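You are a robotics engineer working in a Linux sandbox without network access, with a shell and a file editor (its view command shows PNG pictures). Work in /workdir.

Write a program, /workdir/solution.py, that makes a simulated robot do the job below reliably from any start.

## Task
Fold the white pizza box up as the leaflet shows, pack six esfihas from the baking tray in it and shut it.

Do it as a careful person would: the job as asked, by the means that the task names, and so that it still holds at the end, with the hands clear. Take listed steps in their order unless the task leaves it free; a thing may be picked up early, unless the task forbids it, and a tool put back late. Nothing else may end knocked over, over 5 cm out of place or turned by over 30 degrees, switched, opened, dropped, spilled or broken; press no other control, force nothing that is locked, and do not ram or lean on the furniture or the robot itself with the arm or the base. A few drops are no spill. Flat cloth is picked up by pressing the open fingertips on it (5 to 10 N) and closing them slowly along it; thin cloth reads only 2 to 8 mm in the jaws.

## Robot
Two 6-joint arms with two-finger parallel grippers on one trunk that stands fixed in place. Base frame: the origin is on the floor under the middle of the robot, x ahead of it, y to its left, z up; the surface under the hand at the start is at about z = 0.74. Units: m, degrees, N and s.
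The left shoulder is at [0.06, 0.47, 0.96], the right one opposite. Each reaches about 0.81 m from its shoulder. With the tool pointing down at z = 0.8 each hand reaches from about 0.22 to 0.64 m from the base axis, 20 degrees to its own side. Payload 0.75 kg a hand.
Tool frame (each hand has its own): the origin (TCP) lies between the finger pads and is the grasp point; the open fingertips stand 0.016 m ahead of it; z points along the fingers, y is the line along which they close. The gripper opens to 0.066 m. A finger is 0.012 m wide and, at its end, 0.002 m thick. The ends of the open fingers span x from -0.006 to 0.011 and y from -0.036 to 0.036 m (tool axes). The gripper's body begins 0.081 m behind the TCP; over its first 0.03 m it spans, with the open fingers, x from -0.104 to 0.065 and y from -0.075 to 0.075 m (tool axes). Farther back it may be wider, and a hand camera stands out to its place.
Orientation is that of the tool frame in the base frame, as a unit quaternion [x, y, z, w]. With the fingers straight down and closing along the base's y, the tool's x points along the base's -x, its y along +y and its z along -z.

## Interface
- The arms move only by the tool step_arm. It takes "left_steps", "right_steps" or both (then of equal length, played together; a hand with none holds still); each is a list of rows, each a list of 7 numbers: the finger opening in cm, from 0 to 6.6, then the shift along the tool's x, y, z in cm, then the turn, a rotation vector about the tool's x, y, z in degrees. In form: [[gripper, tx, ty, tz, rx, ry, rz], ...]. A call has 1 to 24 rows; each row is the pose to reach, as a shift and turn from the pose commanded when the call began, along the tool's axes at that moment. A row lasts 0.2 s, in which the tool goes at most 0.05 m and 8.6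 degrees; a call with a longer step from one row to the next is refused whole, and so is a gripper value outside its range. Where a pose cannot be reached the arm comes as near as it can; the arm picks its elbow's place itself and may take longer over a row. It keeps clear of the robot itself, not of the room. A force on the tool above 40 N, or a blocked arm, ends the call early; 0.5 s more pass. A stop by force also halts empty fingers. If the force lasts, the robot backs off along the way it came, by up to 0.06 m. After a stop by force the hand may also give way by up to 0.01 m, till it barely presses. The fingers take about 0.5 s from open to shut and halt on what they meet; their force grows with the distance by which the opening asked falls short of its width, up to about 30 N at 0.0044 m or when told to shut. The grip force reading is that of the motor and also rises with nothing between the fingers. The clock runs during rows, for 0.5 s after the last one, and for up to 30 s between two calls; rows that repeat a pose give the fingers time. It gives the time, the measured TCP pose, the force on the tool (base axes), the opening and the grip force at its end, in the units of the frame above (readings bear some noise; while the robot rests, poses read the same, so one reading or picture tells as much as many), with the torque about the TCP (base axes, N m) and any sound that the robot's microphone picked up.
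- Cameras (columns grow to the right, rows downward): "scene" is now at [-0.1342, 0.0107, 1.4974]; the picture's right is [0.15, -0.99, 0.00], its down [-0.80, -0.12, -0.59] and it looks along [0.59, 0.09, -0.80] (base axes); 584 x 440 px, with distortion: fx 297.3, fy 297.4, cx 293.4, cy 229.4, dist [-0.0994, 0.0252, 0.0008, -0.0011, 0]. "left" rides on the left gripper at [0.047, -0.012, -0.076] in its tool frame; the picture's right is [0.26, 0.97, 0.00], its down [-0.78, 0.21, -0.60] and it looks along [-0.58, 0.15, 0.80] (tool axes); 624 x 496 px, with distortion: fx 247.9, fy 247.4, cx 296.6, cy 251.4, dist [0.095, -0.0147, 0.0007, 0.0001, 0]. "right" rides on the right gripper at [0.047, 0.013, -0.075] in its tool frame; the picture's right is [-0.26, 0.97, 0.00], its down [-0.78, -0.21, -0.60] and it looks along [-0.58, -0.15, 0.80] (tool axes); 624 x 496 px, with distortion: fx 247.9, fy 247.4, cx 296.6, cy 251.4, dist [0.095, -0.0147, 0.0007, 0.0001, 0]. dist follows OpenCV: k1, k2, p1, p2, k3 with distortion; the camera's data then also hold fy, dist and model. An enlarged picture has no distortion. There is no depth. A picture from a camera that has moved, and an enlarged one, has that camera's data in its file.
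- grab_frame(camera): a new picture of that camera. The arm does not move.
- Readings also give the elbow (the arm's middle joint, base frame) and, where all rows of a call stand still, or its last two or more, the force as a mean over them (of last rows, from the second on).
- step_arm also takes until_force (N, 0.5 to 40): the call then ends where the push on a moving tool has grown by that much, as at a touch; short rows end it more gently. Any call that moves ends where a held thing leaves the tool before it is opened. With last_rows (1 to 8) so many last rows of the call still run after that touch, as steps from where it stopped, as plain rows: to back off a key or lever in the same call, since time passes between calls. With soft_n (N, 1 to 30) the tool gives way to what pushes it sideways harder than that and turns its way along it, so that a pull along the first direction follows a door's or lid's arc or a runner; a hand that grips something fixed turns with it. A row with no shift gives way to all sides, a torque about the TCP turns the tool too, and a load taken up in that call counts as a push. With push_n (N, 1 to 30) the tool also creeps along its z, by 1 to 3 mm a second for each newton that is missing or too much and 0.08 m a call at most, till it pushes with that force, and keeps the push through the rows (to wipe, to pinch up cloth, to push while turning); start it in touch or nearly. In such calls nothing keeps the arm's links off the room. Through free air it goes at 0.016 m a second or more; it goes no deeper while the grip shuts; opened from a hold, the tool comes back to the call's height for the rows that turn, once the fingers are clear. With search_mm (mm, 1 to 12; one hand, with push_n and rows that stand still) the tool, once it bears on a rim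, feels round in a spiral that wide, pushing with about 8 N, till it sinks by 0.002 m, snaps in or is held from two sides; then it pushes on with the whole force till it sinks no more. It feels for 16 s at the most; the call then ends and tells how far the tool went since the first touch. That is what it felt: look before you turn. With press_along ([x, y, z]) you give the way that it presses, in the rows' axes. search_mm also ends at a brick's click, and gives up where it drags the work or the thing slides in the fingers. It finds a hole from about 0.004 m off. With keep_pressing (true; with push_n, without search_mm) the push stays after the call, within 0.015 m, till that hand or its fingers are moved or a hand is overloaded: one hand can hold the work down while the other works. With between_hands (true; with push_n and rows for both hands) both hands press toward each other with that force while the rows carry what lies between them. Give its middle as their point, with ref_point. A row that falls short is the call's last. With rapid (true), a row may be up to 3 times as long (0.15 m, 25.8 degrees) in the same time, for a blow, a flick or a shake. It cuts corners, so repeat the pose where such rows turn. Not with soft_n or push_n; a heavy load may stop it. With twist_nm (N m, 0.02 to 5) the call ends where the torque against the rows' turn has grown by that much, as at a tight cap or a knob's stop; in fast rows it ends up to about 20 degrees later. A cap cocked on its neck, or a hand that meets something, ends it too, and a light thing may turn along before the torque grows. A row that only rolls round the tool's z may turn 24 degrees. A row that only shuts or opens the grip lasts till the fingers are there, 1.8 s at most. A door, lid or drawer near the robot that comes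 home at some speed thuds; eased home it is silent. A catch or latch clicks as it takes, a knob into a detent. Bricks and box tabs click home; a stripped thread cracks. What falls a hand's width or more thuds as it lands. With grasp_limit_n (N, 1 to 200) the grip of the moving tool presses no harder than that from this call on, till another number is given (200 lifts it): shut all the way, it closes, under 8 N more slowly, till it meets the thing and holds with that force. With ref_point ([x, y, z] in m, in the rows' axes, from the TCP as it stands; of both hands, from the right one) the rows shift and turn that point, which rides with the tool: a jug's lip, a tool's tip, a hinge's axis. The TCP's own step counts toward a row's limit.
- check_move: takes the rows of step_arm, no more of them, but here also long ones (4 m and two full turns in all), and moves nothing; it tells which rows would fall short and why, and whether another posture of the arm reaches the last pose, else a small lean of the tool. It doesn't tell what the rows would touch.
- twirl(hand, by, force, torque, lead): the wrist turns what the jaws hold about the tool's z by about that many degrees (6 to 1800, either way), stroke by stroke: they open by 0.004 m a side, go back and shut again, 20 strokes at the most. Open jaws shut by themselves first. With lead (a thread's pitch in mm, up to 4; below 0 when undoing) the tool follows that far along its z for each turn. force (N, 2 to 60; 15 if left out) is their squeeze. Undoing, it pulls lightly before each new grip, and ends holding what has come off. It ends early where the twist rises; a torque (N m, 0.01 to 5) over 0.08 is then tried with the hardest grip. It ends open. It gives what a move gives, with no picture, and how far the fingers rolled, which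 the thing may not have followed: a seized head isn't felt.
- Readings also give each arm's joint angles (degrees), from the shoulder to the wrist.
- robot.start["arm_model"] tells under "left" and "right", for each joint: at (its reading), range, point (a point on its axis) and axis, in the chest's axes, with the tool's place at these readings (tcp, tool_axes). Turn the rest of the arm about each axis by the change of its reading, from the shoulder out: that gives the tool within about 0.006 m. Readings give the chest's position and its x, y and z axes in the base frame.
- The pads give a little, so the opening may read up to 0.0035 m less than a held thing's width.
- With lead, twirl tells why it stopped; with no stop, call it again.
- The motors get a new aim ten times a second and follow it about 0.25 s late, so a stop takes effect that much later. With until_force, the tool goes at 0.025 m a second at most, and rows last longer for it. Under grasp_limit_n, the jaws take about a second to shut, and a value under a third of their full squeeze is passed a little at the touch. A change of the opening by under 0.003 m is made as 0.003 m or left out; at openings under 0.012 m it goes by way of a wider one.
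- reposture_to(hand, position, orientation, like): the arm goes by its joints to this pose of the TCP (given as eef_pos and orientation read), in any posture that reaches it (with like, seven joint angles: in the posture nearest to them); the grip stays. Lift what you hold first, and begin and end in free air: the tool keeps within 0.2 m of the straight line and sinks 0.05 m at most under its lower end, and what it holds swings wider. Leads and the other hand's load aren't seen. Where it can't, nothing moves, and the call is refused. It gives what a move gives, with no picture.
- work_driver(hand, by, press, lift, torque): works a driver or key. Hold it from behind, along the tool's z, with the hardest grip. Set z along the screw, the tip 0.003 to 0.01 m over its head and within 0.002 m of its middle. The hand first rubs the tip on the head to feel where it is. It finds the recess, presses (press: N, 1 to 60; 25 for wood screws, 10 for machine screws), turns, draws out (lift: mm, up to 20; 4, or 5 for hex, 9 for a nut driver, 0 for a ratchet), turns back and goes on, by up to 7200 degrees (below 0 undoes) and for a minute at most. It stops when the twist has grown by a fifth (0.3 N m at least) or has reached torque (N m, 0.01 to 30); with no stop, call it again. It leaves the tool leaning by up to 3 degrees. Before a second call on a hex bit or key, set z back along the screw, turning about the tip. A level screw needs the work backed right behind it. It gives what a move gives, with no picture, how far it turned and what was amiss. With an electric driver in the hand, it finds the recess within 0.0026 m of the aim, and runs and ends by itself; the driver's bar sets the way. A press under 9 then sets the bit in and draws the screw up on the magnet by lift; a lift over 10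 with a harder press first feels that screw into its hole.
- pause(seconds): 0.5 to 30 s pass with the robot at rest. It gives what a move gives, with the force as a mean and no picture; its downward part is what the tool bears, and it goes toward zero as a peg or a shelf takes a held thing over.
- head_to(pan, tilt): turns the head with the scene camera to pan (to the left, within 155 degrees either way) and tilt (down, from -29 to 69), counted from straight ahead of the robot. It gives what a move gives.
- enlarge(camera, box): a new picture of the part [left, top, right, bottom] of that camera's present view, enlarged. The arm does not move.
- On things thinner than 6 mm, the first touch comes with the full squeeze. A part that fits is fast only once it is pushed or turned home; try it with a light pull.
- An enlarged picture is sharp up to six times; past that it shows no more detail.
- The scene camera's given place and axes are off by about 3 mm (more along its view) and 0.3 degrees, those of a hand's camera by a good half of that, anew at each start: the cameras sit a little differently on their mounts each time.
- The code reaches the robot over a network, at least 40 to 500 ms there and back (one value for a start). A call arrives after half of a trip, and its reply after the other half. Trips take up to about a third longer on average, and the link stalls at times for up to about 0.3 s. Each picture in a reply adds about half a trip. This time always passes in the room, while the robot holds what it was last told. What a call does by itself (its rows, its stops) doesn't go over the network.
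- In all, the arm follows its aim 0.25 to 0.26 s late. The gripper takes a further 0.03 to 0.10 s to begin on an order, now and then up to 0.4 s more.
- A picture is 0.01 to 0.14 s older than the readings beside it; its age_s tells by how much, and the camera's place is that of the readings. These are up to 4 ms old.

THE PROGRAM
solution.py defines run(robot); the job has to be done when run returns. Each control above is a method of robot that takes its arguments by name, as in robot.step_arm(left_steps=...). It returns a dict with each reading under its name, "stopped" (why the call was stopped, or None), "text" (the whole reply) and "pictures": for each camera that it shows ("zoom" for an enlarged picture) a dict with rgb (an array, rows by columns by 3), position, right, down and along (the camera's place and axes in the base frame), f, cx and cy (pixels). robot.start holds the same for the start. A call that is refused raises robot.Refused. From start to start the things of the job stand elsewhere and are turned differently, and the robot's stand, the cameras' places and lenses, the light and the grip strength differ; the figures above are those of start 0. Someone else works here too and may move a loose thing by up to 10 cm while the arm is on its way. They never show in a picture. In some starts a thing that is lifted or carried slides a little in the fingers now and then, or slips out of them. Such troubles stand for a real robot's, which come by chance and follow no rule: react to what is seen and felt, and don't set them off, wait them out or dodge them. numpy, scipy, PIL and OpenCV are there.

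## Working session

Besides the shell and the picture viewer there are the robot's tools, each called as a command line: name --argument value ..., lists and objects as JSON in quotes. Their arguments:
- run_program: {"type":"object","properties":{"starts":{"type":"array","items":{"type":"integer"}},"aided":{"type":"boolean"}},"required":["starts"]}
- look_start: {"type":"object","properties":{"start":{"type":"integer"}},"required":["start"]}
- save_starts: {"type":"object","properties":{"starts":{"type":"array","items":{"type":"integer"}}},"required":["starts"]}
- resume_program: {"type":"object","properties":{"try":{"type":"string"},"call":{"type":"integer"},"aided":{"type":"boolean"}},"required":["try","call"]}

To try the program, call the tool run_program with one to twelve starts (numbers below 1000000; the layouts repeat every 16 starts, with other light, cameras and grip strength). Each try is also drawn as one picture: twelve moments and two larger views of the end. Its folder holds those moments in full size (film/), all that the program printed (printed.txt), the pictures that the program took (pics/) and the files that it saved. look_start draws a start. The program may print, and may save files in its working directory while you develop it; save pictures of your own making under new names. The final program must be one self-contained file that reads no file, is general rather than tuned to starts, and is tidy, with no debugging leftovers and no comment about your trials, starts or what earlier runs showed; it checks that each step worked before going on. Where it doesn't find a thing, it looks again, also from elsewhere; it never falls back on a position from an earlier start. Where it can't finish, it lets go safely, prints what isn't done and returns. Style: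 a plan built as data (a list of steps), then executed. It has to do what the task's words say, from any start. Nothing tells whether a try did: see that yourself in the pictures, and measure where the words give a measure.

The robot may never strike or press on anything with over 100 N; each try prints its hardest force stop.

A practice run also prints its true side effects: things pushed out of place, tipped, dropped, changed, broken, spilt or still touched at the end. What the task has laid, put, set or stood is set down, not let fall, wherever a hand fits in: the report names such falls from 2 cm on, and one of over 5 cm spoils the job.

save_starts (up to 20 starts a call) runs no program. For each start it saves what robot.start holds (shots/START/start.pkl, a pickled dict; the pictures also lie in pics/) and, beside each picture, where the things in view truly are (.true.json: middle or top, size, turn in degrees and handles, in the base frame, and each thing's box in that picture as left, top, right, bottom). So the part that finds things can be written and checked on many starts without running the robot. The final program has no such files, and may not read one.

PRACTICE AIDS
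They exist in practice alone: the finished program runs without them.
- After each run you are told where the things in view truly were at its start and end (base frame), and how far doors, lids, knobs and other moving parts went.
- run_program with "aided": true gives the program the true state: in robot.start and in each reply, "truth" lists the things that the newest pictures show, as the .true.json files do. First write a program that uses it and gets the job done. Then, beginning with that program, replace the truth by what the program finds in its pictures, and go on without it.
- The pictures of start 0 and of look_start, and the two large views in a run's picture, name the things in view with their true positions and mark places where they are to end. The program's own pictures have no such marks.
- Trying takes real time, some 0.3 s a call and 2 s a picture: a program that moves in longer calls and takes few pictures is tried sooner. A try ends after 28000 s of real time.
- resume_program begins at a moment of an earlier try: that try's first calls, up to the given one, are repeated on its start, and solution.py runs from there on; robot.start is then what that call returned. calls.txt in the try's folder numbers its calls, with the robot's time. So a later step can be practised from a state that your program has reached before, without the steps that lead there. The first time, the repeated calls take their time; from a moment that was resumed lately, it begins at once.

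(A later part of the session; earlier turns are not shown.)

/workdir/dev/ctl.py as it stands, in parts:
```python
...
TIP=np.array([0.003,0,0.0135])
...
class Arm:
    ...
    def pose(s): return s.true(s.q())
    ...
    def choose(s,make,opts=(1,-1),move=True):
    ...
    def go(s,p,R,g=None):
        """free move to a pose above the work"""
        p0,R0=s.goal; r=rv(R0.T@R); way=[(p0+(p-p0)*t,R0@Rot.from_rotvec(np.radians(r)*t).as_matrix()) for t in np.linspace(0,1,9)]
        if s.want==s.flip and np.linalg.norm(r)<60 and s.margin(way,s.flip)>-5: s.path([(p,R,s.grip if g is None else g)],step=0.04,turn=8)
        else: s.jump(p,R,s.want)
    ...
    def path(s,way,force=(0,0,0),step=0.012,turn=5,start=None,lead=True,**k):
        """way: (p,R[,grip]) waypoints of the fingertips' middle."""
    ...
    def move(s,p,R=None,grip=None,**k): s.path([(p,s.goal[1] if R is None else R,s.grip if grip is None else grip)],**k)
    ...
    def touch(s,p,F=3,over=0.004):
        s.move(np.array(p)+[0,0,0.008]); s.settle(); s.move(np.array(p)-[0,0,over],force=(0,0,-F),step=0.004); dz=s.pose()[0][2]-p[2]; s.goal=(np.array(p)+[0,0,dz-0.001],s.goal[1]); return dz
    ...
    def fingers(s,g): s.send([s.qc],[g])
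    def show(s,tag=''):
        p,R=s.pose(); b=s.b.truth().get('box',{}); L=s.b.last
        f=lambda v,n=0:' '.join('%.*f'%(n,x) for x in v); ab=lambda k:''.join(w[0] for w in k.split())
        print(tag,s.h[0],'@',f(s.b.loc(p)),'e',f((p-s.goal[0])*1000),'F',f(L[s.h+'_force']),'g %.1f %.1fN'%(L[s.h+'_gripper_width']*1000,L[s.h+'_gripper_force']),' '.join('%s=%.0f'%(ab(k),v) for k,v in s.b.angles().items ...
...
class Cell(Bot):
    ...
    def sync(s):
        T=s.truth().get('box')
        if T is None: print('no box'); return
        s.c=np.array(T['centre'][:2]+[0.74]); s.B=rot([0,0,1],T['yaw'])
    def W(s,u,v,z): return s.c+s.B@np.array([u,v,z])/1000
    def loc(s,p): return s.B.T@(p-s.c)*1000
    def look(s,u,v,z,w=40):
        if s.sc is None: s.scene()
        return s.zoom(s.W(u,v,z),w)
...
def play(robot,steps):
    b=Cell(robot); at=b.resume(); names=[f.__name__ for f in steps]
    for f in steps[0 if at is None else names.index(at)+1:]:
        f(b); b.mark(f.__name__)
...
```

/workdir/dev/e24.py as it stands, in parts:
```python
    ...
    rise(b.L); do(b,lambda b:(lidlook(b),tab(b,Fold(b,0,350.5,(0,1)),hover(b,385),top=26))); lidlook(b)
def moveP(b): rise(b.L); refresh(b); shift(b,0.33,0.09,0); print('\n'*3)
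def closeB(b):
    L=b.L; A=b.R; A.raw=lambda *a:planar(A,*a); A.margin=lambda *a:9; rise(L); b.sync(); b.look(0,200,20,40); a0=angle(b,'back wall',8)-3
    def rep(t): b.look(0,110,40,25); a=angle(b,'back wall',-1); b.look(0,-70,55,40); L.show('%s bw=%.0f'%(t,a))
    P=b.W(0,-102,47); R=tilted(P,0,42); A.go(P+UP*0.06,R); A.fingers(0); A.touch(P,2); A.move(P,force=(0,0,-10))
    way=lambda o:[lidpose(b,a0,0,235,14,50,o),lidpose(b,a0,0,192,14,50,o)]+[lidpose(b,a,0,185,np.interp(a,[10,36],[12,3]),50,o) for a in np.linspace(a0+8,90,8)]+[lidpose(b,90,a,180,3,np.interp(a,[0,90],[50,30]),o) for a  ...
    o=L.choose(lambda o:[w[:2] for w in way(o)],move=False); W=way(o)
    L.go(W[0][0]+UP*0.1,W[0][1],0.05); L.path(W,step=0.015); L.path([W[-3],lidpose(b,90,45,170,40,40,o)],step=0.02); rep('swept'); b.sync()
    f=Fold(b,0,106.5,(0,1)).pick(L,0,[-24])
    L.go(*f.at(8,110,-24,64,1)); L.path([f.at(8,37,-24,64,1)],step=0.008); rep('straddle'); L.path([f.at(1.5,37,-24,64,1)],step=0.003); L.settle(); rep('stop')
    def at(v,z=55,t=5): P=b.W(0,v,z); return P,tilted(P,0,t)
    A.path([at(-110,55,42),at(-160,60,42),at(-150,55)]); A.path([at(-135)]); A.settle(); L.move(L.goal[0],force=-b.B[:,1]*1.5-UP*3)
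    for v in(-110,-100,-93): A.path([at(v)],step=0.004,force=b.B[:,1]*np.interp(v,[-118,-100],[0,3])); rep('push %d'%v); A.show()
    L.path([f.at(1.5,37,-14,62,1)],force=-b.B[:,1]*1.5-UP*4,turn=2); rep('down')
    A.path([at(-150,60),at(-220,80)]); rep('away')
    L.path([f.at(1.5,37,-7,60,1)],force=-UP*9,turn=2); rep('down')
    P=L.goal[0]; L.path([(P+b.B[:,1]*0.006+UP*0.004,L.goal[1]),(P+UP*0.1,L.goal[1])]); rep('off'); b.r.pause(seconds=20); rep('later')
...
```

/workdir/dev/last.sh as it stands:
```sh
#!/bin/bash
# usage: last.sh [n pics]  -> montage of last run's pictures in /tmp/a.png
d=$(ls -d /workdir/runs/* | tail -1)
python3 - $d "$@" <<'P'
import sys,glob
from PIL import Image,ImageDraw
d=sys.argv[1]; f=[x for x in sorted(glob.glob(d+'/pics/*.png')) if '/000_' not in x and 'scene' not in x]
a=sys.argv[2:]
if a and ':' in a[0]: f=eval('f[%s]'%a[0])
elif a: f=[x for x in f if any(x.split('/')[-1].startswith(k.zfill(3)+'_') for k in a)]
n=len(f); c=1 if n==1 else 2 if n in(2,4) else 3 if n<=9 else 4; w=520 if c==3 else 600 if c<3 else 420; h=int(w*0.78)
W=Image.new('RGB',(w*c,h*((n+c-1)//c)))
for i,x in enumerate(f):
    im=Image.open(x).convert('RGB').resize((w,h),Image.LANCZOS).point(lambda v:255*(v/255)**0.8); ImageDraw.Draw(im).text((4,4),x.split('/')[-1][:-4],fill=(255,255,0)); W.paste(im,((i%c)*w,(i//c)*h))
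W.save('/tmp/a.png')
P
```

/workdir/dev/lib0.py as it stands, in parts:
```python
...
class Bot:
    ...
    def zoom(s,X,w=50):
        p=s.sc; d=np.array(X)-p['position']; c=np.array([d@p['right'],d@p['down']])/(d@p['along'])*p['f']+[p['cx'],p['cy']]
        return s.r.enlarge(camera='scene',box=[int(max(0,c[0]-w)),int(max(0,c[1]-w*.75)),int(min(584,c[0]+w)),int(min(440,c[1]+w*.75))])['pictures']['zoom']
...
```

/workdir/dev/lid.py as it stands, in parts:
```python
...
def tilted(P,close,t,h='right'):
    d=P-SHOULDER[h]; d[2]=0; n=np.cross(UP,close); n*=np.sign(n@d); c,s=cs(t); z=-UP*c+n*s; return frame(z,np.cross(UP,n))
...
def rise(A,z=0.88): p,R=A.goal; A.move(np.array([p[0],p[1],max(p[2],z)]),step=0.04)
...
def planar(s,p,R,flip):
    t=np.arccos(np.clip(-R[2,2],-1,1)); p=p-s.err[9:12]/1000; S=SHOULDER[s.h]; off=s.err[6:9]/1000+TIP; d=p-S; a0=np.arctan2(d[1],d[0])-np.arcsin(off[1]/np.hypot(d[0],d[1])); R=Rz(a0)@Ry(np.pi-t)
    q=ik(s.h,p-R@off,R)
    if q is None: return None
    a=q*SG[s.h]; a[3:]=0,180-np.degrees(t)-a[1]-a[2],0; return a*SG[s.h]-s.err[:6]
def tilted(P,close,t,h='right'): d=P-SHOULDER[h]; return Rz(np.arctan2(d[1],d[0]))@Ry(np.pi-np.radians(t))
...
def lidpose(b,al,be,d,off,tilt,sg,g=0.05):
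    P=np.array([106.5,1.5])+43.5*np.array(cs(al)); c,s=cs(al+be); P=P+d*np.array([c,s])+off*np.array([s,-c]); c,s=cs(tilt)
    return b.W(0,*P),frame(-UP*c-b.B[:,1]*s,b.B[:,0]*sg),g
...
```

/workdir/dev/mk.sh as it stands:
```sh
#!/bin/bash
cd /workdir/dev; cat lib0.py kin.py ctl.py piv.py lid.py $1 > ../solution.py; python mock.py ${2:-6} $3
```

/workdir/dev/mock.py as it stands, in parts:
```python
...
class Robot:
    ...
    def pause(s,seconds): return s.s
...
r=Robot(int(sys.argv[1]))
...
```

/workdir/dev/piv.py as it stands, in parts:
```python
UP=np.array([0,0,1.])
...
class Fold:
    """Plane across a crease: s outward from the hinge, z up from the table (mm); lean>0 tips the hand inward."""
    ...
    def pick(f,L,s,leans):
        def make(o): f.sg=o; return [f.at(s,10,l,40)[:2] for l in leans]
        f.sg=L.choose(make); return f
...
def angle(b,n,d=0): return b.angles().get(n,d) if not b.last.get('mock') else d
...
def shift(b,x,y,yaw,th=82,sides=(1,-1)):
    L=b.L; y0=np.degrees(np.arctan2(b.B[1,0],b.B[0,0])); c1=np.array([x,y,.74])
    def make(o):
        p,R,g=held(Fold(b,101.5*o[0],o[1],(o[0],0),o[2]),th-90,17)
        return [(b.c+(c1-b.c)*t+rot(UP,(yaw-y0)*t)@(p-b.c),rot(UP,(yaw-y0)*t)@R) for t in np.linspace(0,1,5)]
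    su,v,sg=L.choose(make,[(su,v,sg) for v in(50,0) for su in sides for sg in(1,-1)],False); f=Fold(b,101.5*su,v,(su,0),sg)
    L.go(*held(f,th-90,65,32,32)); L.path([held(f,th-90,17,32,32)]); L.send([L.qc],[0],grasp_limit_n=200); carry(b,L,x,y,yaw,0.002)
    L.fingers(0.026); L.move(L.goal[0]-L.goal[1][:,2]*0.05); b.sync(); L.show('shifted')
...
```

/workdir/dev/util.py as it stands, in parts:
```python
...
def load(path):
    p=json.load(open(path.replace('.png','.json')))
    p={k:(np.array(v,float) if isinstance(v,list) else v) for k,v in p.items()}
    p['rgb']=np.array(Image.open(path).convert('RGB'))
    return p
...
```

```bash
cd /workdir/dev; python3 - <<'E'
s=open('e24.py').read()
s=s.replace("P=b.W(0,-102,47); R=tilted(P,0,42); A.go(P+UP*0.06,R); A.fingers(0); A.touch(P,2); A.move(P,force=(0,0,-10))","P=b.W(0,-101,47); R=tilted(P,0,40); A.go(P+UP*0.06,R); A.fingers(0); A.touch(P,2); A.move(P,force=(0,0,-14)); A.move(P,force=b.B[:,1]*2-UP*14); A.show('hold')")
s=s.replace("f=Fold(b,0,106.5,(0,1)).pick(L,0,[-24])","f=Fold(b,0,106.5,(0,1)); f.sg=L.choose(lambda o:[Fold(b,0,106.5,(0,1),o).at(0,z,l,64,1)[:2] for z,l in((110,-24),(37,-24),(37,-7),(130,-7))],move=False)")
s=s.replace("L.path(W,step=0.015);","L.path(W[:8],step=0.015); rep('half'); L.path(W[8:],step=0.015);")
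s=s.replace("shift(b,0.33,0.09,0)","shift(b,0.33,0.09,-8)")
open('e24.py','w').write(s)
E
./mk.sh e24.py 6 0.34,0.41,0
```

```text
mock ok, calls 54 ['12 0 0', '14 -1 0', '15 -1 0', '15 0 0']
```

resume_program --try "064_start6" --call 443 --aided true

```text
start 6: the program ran to its end; ended at 974 s after 116 calls; force stops 0; side effects: esfiha box lid is still touched; picture: runs/077_start6/film.png
truly, at the start (base frame, m): white pizza box middle [0.413, 0.142, 0.741], turned 1.0 degrees; esfiha middle [0.474, -0.345, 0.753], turned 1.0 degrees; white pizza box inside top [0.412, 0.144, 0.743], turned 1.0 degrees; esfiha middle [0.397, -0.318, 0.753], turned 51.0 degrees; esfiha middle [0.502, -0.268, 0.753], turned -99.0 degrees; esfiha middle [0.452, -0.163, 0.753], turned -149.0 degrees; esfiha middle [0.424, -0.24, 0.753], turned -49.0 degrees; esfiha middle [0.529, -0.19, 0.753], turned 161.0 degrees; white pizza box front wall middle [0.415, 0.014, 0.741], turned to -0.0 degrees (shut 90.0, open 0.0); white pizza box left front ear middle [0.292, 0.01, 0.741], turned to 0.0 degrees (shut 90.0, open 0.0); white pizza box wall top middle [0.416, -0.011, 0.741], turned to 0.0 degrees (shut 90.0, open 0.0); white pizza box inner wall middle [0.416, -0.035, 0.741], turned to 0.0 degrees (shut 90.0, open 0.0); white pizza box left side middle [0.289, 0.14, 0.741], turned to 0.0 degrees (shut 90.0, open 0.0); white pizza box right front ear middle [0.538, 0.014, 0.741], turned to 0.0 degrees (shut 90.0, open 0.0); white pizza box right side middle [0.536, 0.145, 0.741], turned to 0.0 degrees (shut 90.0, open 0.0); baking tray middle [0.463, -0.254, 0.744], turned 161.0 degrees
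truly, at the end (base frame, m): white pizza box middle [0.323, 0.08, 0.741], turned -9.0 degrees; esfiha middle [0.474, -0.345, 0.753], turned 1.0 degrees; white pizza box inside top [0.323, 0.082, 0.743], turned -9.0 degrees; esfiha middle [0.397, -0.318, 0.753], turned 51.0 degrees; esfiha middle [0.502, -0.268, 0.753], turned -99.0 degrees; esfiha middle [0.452, -0.163, 0.753], turned -149.0 degrees; esfiha middle [0.424, -0.24, 0.753], turned -49.0 degrees; esfiha middle [0.529, -0.19, 0.753], turned 161.0 degrees; white pizza box lid middle [0.333, 0.149, 0.865], turned to 60.3 degrees (shut 90.0, open 0.0); white pizza box lid flap middle [0.322, 0.078, 0.953], turned to 42.9 degrees (shut 90.0, open 0.0); white pizza box left lid wing middle [0.235, 0.149, 0.858], turned to 89.8 degrees (shut 90.0, open 0.0); white pizza box wall top middle [0.307, -0.022, 0.785], turned to 87.2 degrees (shut 90.0, open 0.0); white pizza box front wall middle [0.306, -0.026, 0.763], turned to 89.3 degrees (shut 90.0, open 0.0); white pizza box inner wall middle [0.307, -0.019, 0.764], turned to 91.8 degrees (shut 90.0, open 0.0); white pizza box back wall middle [0.341, 0.195, 0.761], turned to 63.1 degrees (shut 90.0, open 0.0); white pizza box left back ear middle [0.263, 0.195, 0.763], turned to 87.9 degrees (shut 90.0, open 0.0)
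truly, parts that move: white pizza box front wall turns from 90 (shut) to 0 (open) degrees: -0 at the start, -0 to 90.6 on the way, 89.3 at the end; white pizza box left front ear turns from 90 (shut) to 0 (open) degrees: 0 at the start, 0 to 0 on the way, 0 at the end; white pizza box wall top turns from 90 (shut) to 0 (open) degrees: 0 at the start, 0 to 87.4 on the way, 87.2 at the end; white pizza box inner wall turns from 90 (shut) to 0 (open) degrees: 0 at the start, 0 to 91.8 on the way, 91.8 at the end; white pizza box left side turns from 90 (shut) to 0 (open) degrees: 0 at the start, 0 to 90.5 on the way, 90.5 at the end; white pizza box right front ear turns from 90 (shut) to 0 (open) degrees: 0 at the start, 0 to 0 on the way, 0 at the end; white pizza box right side turns from 90 (shut) to 0 (open) degrees: 0 at the start, 0 to 89.5 on the way, 89 at the end; white pizza box left lid wing turns from 90 (shut) to 0 (open) degrees: 22.7 at the start, 22.7 to 171.9 on the way, 89.8 at the end
756 -1.0 8 
turn 26 l @ 2 343 10 e 2 -4 1 F -1 -4 13 g 2.0 20.4N lf=114 rlw=89 llw=90 bw=9 rbe=85 lbe=85 box 350 408 756 1.0 8 
off l @ 2 366 64 e 0 -0 0 F -0 -0 -4 g 15.8 0.0N lf=58 l=-3 rlw=89 llw=90 bw=9 rbe=85 lbe=85 box 340 409 741 0.0  
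MARK flapA clock 860.4
choose 14 -1 0
shifted l @ 112 52 68 e -0 0 -0 F 0 -1 -3 g 26.1 0.0N rs=89 rbe=85 bw=9 wt=87 iw=92 rlw=89 fw=89 lbe=85 box 329 89 741 -8.0  




MARK moveP clock 877.0
hold r @ 0 -106 44 e -1 -5 -3 F -1 -2 16 g 0.0 15.8N wt=87 fw=89 rbe=85 rs=89 ls=90 bw=11 rlw=89 lbe=85 box 330 92 750 -8.0 5 
choose 15 0 0
half bw=-1 l @ -1 196 211 e -1 2 -2 F -1 2 -4 g 50.2 0.1N wt=87 lf=58 fw=91 l=15 llw=90 rlw=89 ls=90 rs=89 box 330 91 742 -8.0  
swept bw=-1 l @ 0 14 192 e 0 -0 -1 F 4 -4 0 g 50.2 0.1N wt=87 fw=91 iw=92 lf=58 l=51 llw=90 rlw=89 ls=90 box 330 91 741 -8.0  
choose 15 0 0
straddle bw=90 l @ 1 85 51 e 1 0 1 F 1 -2 5 g 64.7 0.4N wt=87 fw=91 iw=92 bw=90 lf=58 l=69 rbe=90 lbe=90 box 330 91 741 -8.0  
stop bw=91 l @ 2 82 50 e 2 3 0 F -0 12 11 g 63.0 0.1N wt=87 fw=90 iw=92 lf=58 bw=91 l=71 rbe=91 lbe=91 box 330 91 741 -8.0  
push -110 bw=85 l @ -1 80 50 e -0 1 0 F 0 4 0 g 64.0 0.0N wt=87 lf=85 bw=85 fw=89 iw=92 l=77 rbe=89 lbe=89 box 325 87 741 -8.0  
 r @ 2 -114 54 e 2 -4 -1 F -6 -13 2 g 0.0 15.9N wt=87 lf=85 bw=85 fw=89 iw=92 l=77 rbe=89 lbe=89 box 325 87 741 -8.0  
push -100 bw=85 l @ 4 86 51 e 5 7 1 F 1 8 2 g 65.0 0.8N wt=87 lf=85 fw=89 iw=92 bw=85 l=77 rbe=89 lbe=89 box 330 95 742 -9.0  
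 r @ 6 -104 54 e 5 -5 -1 F -7 -20 4 g 0.0 15.4N wt=87 lf=85 fw=89 iw=92 bw=85 l=77 rbe=89 lbe=89 box 330 95 742 -9.0  
push -93 bw=85 l @ 7 90 51 e 8 11 1 F 2 10 4 g 65.7 2.2N wt=87 lf=85 fw=89 iw=92 bw=85 l=79 rbe=89 lbe=89 box 332 98 745 -9.0 2 
 r @ 8 -101 53 e 7 -9 -2 F -7 -24 5 g 0.0 15.9N wt=87 lf=85 fw=89 iw=92 bw=85 l=79 rbe=89 lbe=89 box 332 98 745 -9.0 2 
down bw=87 l @ 7 88 48 e 8 9 4 F -5 16 17 g 64.4 0.2N lf=79 wt=87 fw=89 iw=92 bw=87 l=83 rbe=89 lbe=89 box 333 99 741 -9.0  
away bw=91 l @ 0 74 44 e -0 -4 -1 F -0 1 4 g 64.7 0.0N bw=91 l=84 rbe=90 lbe=90 rlw=89 lf=58 wt=87 rs=89 box 324 90 741 -9.0  
down bw=89 l @ -0 75 44 e -1 -3 3 F -3 5 16 g 63.0 5.4N bw=89 l=89 rbe=89 lbe=90 lf=23 rlw=89 wt=87 rs=89 box 324 90 741 -9.0  
off bw=63 l @ -1 79 140 e -1 1 -1 F 1 0 -5 g 60.1 0.0N l=60 rlw=89 lf=43 llw=90 wt=87 fw=89 bw=63 rbe=87 box 323 80 741 -9.0  
later bw=63 l @ -1 79 140 e -1 1 -1 F 1 0 -5 g 60.1 0.0N l=60 rlw=89 lf=43 llw=90 wt=87 fw=89 bw=63 rbe=87 box 323 80 741 -9.0  
MARK closeB clock 952.2
```

```bash
cd /workdir/dev; python3 - <<'E'
s=open('e24.py').read()
s=s[:s.index('def closeB')]+'''def closeB(b):
    L=b.L; A=b.R; A.raw=lambda *a:planar(A,*a); A.margin=lambda *a:9; rise(L); b.sync(); b.look(0,200,20,40); a0=angle(b,'back wall',8)-3; V=b.B[:,1]
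    def rep(t): b.look(0,110,40,25); a=angle(b,'back wall',-1); b.look(0,-80,60,30); L.show('%s bw=%.0f'%(t,a)); print(b.loc(A.pose()[0]).round(),b.last['right_force'])
    P=b.W(0,-96,49); R=tilted(P,0,42); A.go(P+UP*0.06,R); A.fingers(0); A.touch(P,2); A.move(P,force=V-UP*10); rep('hold')
    way=lambda o:[lidpose(b,a0,0,235,14,50,o),lidpose(b,a0,0,192,14,50,o)]+[lidpose(b,a,0,185,np.interp(a,[10,36],[12,3]),50,o) for a in np.linspace(a0+8,90,8)]+[lidpose(b,90,a,np.interp(a,[0,60],[180,130]),3,np.interp(a,[0,90],[50,30]),o) for a in(10,20,30,40,50,60,66,72,78,84,88)]
    o=L.choose(lambda o:[w[:2] for w in way(o)],move=False); W=way(o)
    L.go(W[0][0]+UP*0.1,W[0][1],0.05); L.path(W[:17],step=0.015); rep('swept')
    A.move(P,tilted(P,0,29),force=V*2-UP*12); rep('upright')
    for w in W[17:]: L.path([w],step=0.006,force=-UP*2); rep('down')
    A.path([(P+UP*0.015-V*0.01,A.goal[1]),(P+UP*0.04-V*0.12,A.goal[1])],step=0.03); rep('away')
    L.path([lidpose(b,90,92,130,2,30,o)],force=-UP*9); rep('press')
    P=L.goal[0]; L.move(P+UP*0.1); rep('off'); b.r.pause(seconds=30); rep('later')
def run(robot): play(robot,[wingD,check1,flapA,moveP,closeB])
'''
open('e24.py','w').write(s)
E
./mk.sh e24.py 6 0.34,0.41,0
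```

```text
mock ok, calls 40 ['12 0 0', '14 -1 0', '15 -1 0']
```

resume_program --try "064_start6" --call 443 --aided true

```text
start 6: the program ran to its end; ended at 957 s after 99 calls; force stops 0; side effects: none; picture: runs/078_start6/film.png
truly, at the start (base frame, m): white pizza box middle [0.413, 0.142, 0.741], turned 1.0 degrees; esfiha middle [0.474, -0.345, 0.753], turned 1.0 degrees; white pizza box inside top [0.412, 0.144, 0.743], turned 1.0 degrees; esfiha middle [0.397, -0.318, 0.753], turned 51.0 degrees; esfiha middle [0.502, -0.268, 0.753], turned -99.0 degrees; esfiha middle [0.452, -0.163, 0.753], turned -149.0 degrees; esfiha middle [0.424, -0.24, 0.753], turned -49.0 degrees; esfiha middle [0.529, -0.19, 0.753], turned 161.0 degrees; white pizza box front wall middle [0.415, 0.014, 0.741], turned to -0.0 degrees (shut 90.0, open 0.0); white pizza box left front ear middle [0.292, 0.01, 0.741], turned to 0.0 degrees (shut 90.0, open 0.0); white pizza box wall top middle [0.416, -0.011, 0.741], turned to 0.0 degrees (shut 90.0, open 0.0); white pizza box inner wall middle [0.416, -0.035, 0.741], turned to 0.0 degrees (shut 90.0, open 0.0); white pizza box left side middle [0.289, 0.14, 0.741], turned to 0.0 degrees (shut 90.0, open 0.0); white pizza box right front ear middle [0.538, 0.014, 0.741], turned to 0.0 degrees (shut 90.0, open 0.0); white pizza box right side middle [0.536, 0.145, 0.741], turned to 0.0 degrees (shut 90.0, open 0.0); baking tray middle [0.463, -0.254, 0.744], turned 161.0 degrees
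truly, at the end (base frame, m): white pizza box inside top [0.327, 0.088, 0.743], turned -9.0 degrees; esfiha middle [0.397, -0.318, 0.753], turned 51.0 degrees; esfiha middle [0.502, -0.268, 0.753], turned -99.0 degrees; esfiha middle [0.452, -0.163, 0.753], turned -149.0 degrees; esfiha middle [0.424, -0.24, 0.753], turned -49.0 degrees; esfiha middle [0.529, -0.19, 0.753], turned 161.0 degrees; white pizza box lid middle [0.327, 0.093, 0.781], turned to 94.4 degrees (shut 90.0, open 0.0); white pizza box wall top middle [0.31, -0.016, 0.785], turned to 89.6 degrees (shut 90.0, open 0.0); white pizza box front wall middle [0.31, -0.019, 0.763], turned to 89.3 degrees (shut 90.0, open 0.0); white pizza box inner wall middle [0.311, -0.012, 0.763], turned to 89.5 degrees (shut 90.0, open 0.0); white pizza box lid flap middle [0.312, -0.008, 0.761], turned to 85.2 degrees (shut 90.0, open 0.0); white pizza box left lid wing middle [0.231, 0.106, 0.764], turned to 88.5 degrees (shut 90.0, open 0.0); white pizza box right side middle [0.427, 0.07, 0.763], turned to 89.4 degrees (shut 90.0, open 0.0); white pizza box left side middle [0.226, 0.102, 0.763], turned to 90.5 degrees (shut 90.0, open 0.0); white pizza box back wall middle [0.343, 0.192, 0.763], turned to 87.4 degrees (shut 90.0, open 0.0); baking tray middle [0.463, -0.254, 0.744], turned 161.0 degrees
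truly, parts that move: white pizza box front wall turns from 90 (shut) to 0 (open) degrees: -0 at the start, -0 to 90.6 on the way, 89.3 at the end; white pizza box left front ear turns from 90 (shut) to 0 (open) degrees: 0 at the start, 0 to 0 on the way, 0 at the end; white pizza box wall top turns from 90 (shut) to 0 (open) degrees: 0 at the start, 0 to 89.9 on the way, 89.6 at the end; white pizza box inner wall turns from 90 (shut) to 0 (open) degrees: 0 at the start, 0 to 91.7 on the way, 89.5 at the end; white pizza box left side turns from 90 (shut) to 0 (open) degrees: 0 at the start, 0 to 90.5 on the way, 90.5 at the end; white pizza box right front ear turns from 90 (shut) to 0 (open) degrees: 0 at the start, 0 to 0 on the way, 0 at the end; white pizza box right side turns from 90 (shut) to 0 (open) degrees: 0 at the start, 0 to 89.5 on the way, 89.4 at the end; white pizza box left lid wing turns from 90 (shut) to 0 (open) degrees: 22.7 at the start, 22.7 to 171.5 on the way, 88.5 at the end
55.35089852434743 8
under l @ -0 348 41 e -0 1 1 F 5 8 -4 g 55.4 0.0N l=-3 rlw=89 llw=90 bw=10 rbe=86 lbe=85 box 342 402 741 0.0  
bit l @ 0 355 7 e 0 -0 -1 F -0 -1 6 g 4.0 20.5N lf=44 rlw=89 llw=90 bw=8 rbe=85 lbe=85 box 339 401 755 -1.0 7 
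turn 26 l @ 3 343 12 e 3 -4 3 F -2 -4 16 g 2.3 20.7N lf=115 rlw=89 llw=90 bw=8 rbe=85 lbe=85 box 357 410 755 2.0 7 
off l @ -4 364 65 e -0 -1 0 F 1 0 -4 g 15.8 0.0N lf=58 l=-3 rlw=89 llw=90 bw=8 rbe=85 lbe=85 box 346 411 741 0.0  
MARK flapA clock 858.6
choose 14 -1 0
shifted l @ 112 49 68 e -0 -0 1 F 1 0 -4 g 26.1 0.0N rs=89 rbe=85 bw=9 wt=87 iw=92 fw=89 rlw=89 lbe=85 box 329 91 741 -8.0  




MARK moveP clock 875.0
hold bw=9 l @ 112 50 143 e 0 0 3 F 2 -1 -2 g 26.1 0.0N wt=87 fw=89 rs=89 rbe=85 ls=90 bw=9 lbe=85 rlw=89 box 330 90 742 -9.0  
[ -1. -98.  49.] [3.9, 5.9, 5.5]
choose 15 0 0
swept bw=-1 l @ 1 -10 102 e 1 1 2 F -3 5 3 g 49.8 0.1N wt=88 l=63 iw=92 fw=89 lf=58 rlw=89 llw=90 rs=89 box 329 86 741 -9.0  
[  -1. -101.   49.] [-0.6, 1.1, 9.6]
upright bw=-1 l @ 2 -9 105 e 3 2 5 F -6 10 8 g 50.5 1.3N wt=88 l=62 iw=91 fw=91 lf=87 rlw=89 llw=90 rs=89 box 329 86 741 -9.0  
[ -1. -99.  48.] [-2.9, -8.7, 16.8]
down bw=-1 l @ 3 -13 88 e 3 2 -0 F -3 6 5 g 49.8 0.1N wt=88 l=71 lf=101 iw=91 fw=91 rlw=89 llw=90 rs=89 box 329 86 741 -9.0  
[ -1. -99.  48.] [-1.6, -8.4, 17.3]
down bw=-1 l @ 3 -17 79 e 3 3 4 F -8 13 14 g 50.2 0.1N lf=104 wt=88 l=74 iw=91 fw=90 rlw=89 llw=90 rs=89 box 329 86 741 -9.0  
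[ -1. -99.  48.] [-1.4, -9.2, 17.7]
down bw=-1 l @ 4 -18 62 e 5 4 1 F -4 9 6 g 50.2 0.5N lf=101 wt=90 l=87 iw=89 fw=90 rlw=88 llw=89 rs=89 box 329 86 741 -9.0  
[   0. -100.   48.] [-2.4, -9.8, 20.2]
down bw=-1 l @ 4 -18 60 e 5 5 7 F -7 16 19 g 50.2 0.5N wt=90 lf=101 l=88 iw=89 fw=89 rlw=88 llw=89 rs=89 box 329 86 741 -9.0  
[   1. -101.   47.] [-2.4, -11.1, 20.2]
away bw=-1 l @ 1 -21 52 e 1 2 -1 F -3 5 3 g 49.8 0.5N l=92 lf=87 wt=90 iw=89 rlw=88 fw=89 llw=88 rs=89 box 327 85 741 -9.0  
[   2. -215.   88.] [2.9, 5.7, -2.9]
press bw=-1 l @ -0 -22 44 e 0 1 2 F -3 6 17 g 49.8 0.1N l=92 wt=90 lf=88 iw=89 fw=89 rlw=88 rs=89 llw=88 box 326 86 741 -9.0  
[   2. -216.   88.] [2.3, 5.0, -2.9]
off bw=-1 l @ -0 -23 142 e -0 0 -1 F 0 0 -4 g 49.8 0.0N l=94 wt=90 fw=89 iw=90 lf=85 rlw=88 llw=88 rs=89 box 326 86 741 -9.0  
[   2. -217.   89.] [2.3, 3.3, -3.0]
later bw=-1 l @ -0 -23 142 e -0 0 -1 F 0 0 -4 g 49.8 0.0N l=94 wt=90 fw=89 iw=90 lf=85 rlw=88 llw=88 rs=89 box 326 86 741 -9.0  
[   2. -217.   89.] [2.3, 3.3, -3.0]
MARK closeB clock 924.9
```

```bash
cd /workdir/dev
./last.sh -15::2
```

```text
(no output)
```

View /tmp/a.png

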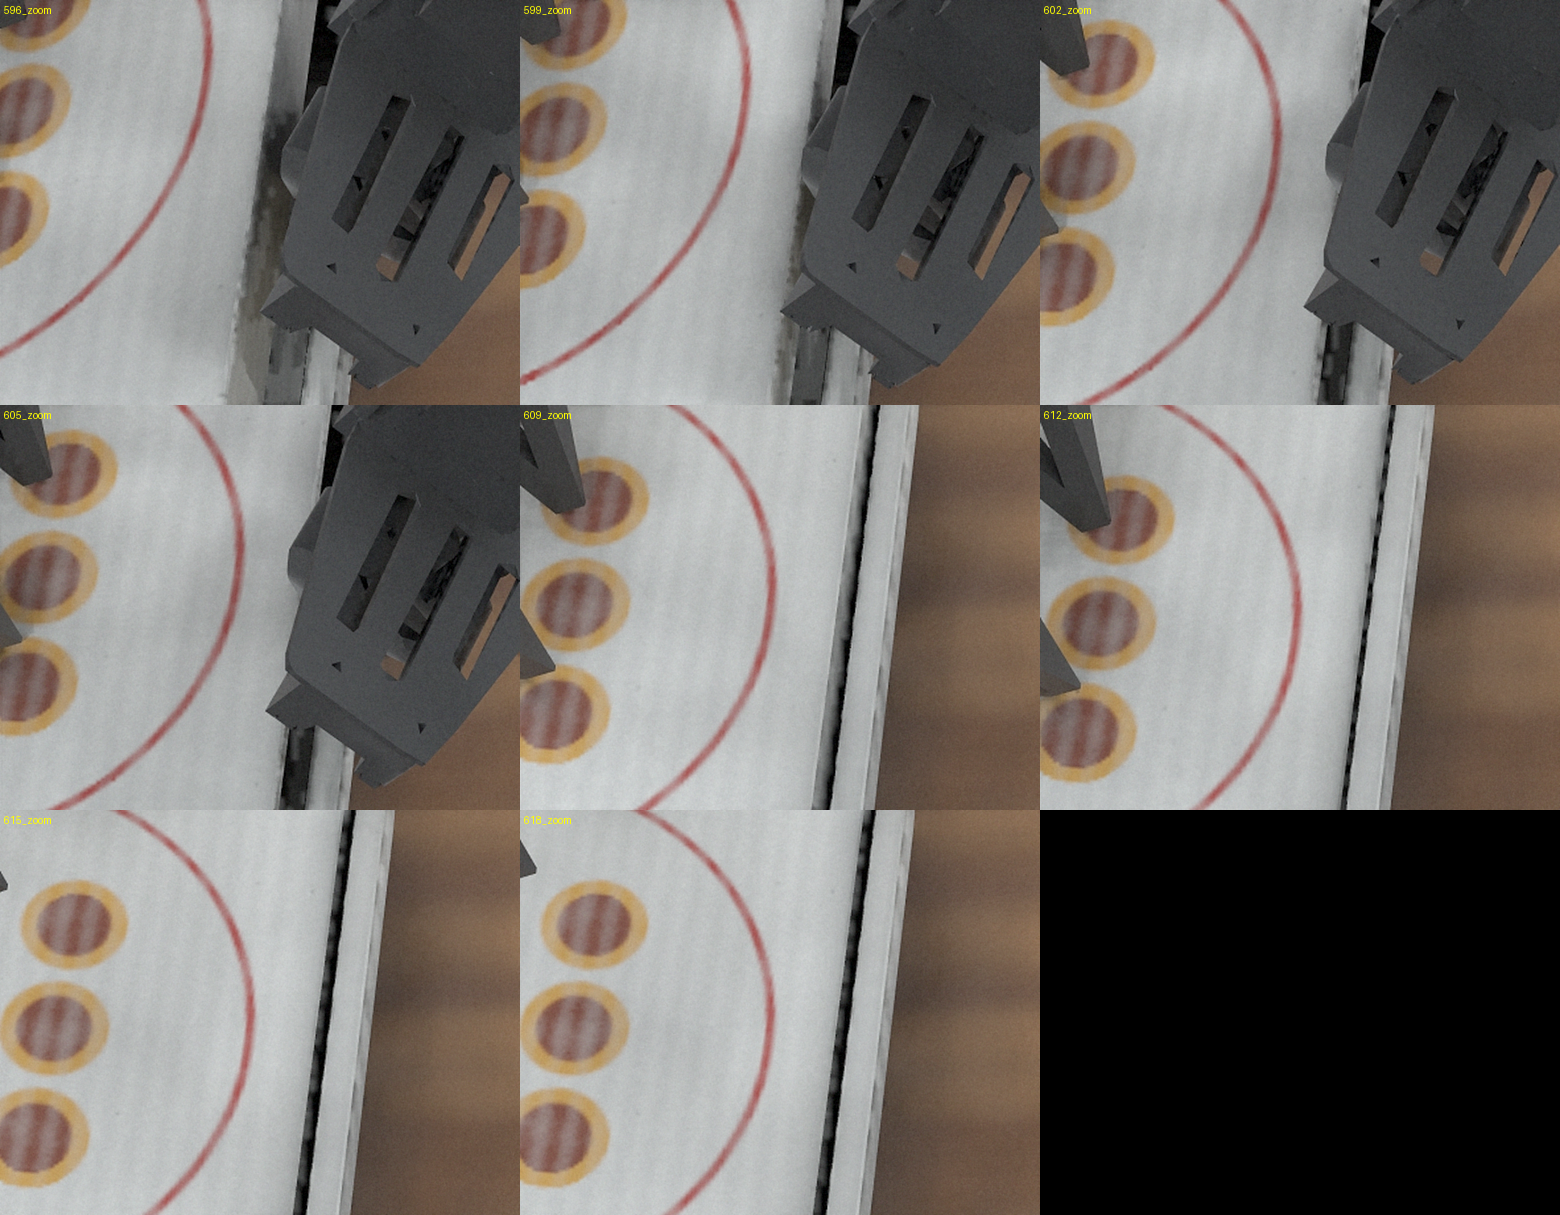

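```bash
cd /workdir; cat runs/078_start6/pics/618_zoom.json; echo; cat dev/util.py; python3 - <<'E'
from PIL import Image
import glob
print(Image.open('runs/078_start6/pics/618_zoom.png').size)
W=Image.new('RGB',(4*480,4*330))
for i in range(16):
    im=Image.open(f'shots/{i}/pics/000_scene.png').convert('RGB').crop((20,90,500,420)); W.paste(im,(i%4*480,i//4*330))
W.save('/tmp/a.png')
E
```

```text
{"position": [-0.1236, -0.0053, 1.508], "right": [-0.0634, -0.998, 0.0], "down": [-0.6995, 0.0445, -0.7132], "along": [0.7118, -0.0452, -0.701], "f": 3352.1, "cx": 480.7, "cy": -595.5, "age_s": 0.115}
import json,numpy as np,cv2
from PIL import Image
def load(path):
    p=json.load(open(path.replace('.png','.json')))
    p={k:(np.array(v,float) if isinstance(v,list) else v) for k,v in p.items()}
    p['rgb']=np.array(Image.open(path).convert('RGB'))
    return p
def proj(p,X):
    d=np.asarray(X,float)-p['position']
    z=d@p['along'];x=d@p['right']/z;y=d@p['down']/z
    if 'dist' in p:
        k1,k2,p1,p2,k3=p['dist'];r=x*x+y*y;s=1+k1*r+k2*r*r+k3*r**3
        x,y=x*s+2*p1*x*y+p2*(r+2*x*x),y*s+p1*(r+2*y*y)+2*p2*x*y
    return np.stack([x*p['f']+p['cx'],y*p.get('fy',p['f'])+p['cy']],-1)
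def rect(p,c,yaw,us,vs,z):
    a=np.radians(yaw);U,V=np.meshgrid(us,vs,indexing='ij')
    X=np.stack([c[0]+U*np.cos(a)-V*np.sin(a),c[1]+U*np.sin(a)+V*np.cos(a),0*U+z],-1)
    q=proj(p,X).astype(np.float32)
    return cv2.remap(p['rgb'],q[...,0],q[...,1],cv2.INTER_CUBIC)
(584, 443)
```

View /tmp/a.png

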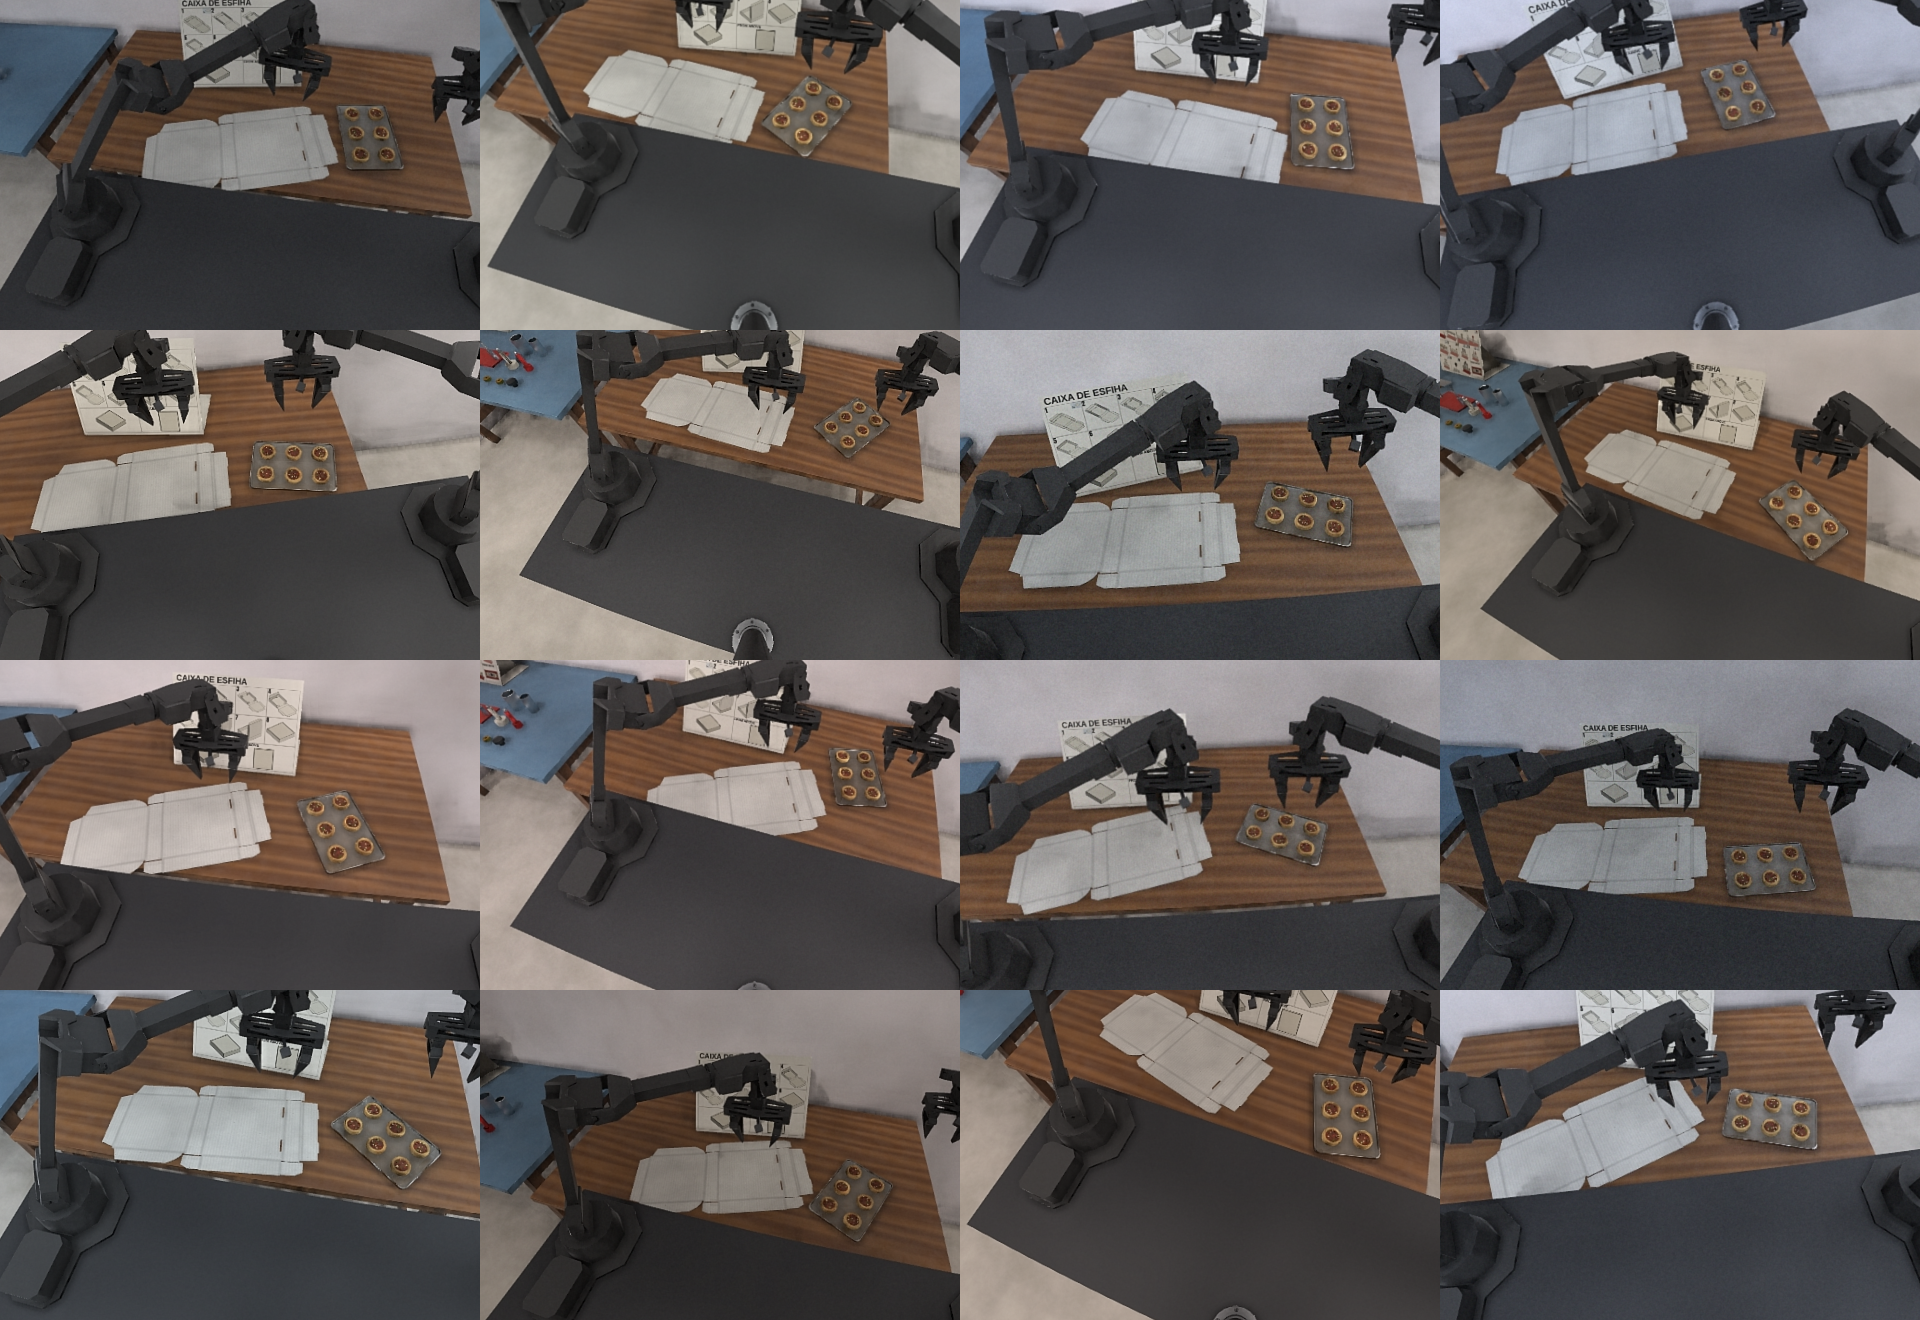

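```bash
cd /workdir; python3 - <<'E'
from PIL import Image
import glob,json
L=[]
for r in ('030','033','038','057','062','064','065'):
    f=sorted(glob.glob(f'runs/{r}_start6/pics/*zoom.png')); print(r,len(f),[int(json.load(open(x[:-3]+'json'))['f']) for x in f][-6:])
    if f: L.append(f[-1])
W=Image.new('RGB',(3*584,2*443))
for i,x in enumerate(L[-6:]): W.paste(Image.open(x).convert('RGB'),(i%3*584,i//3*443))
W.save('/tmp/a.png')
E
```

```text
030 1 [2470]
033 4 [727, 744, 720, 718]
038 3 [1587, 1583, 1583]
057 2 [1593, 1593]
062 6 [726, 722, 722, 724, 724, 1197]
064 20 [1265, 1265, 1256, 1245, 1245, 1245]
065 4 [1245, 727, 742, 748]
```

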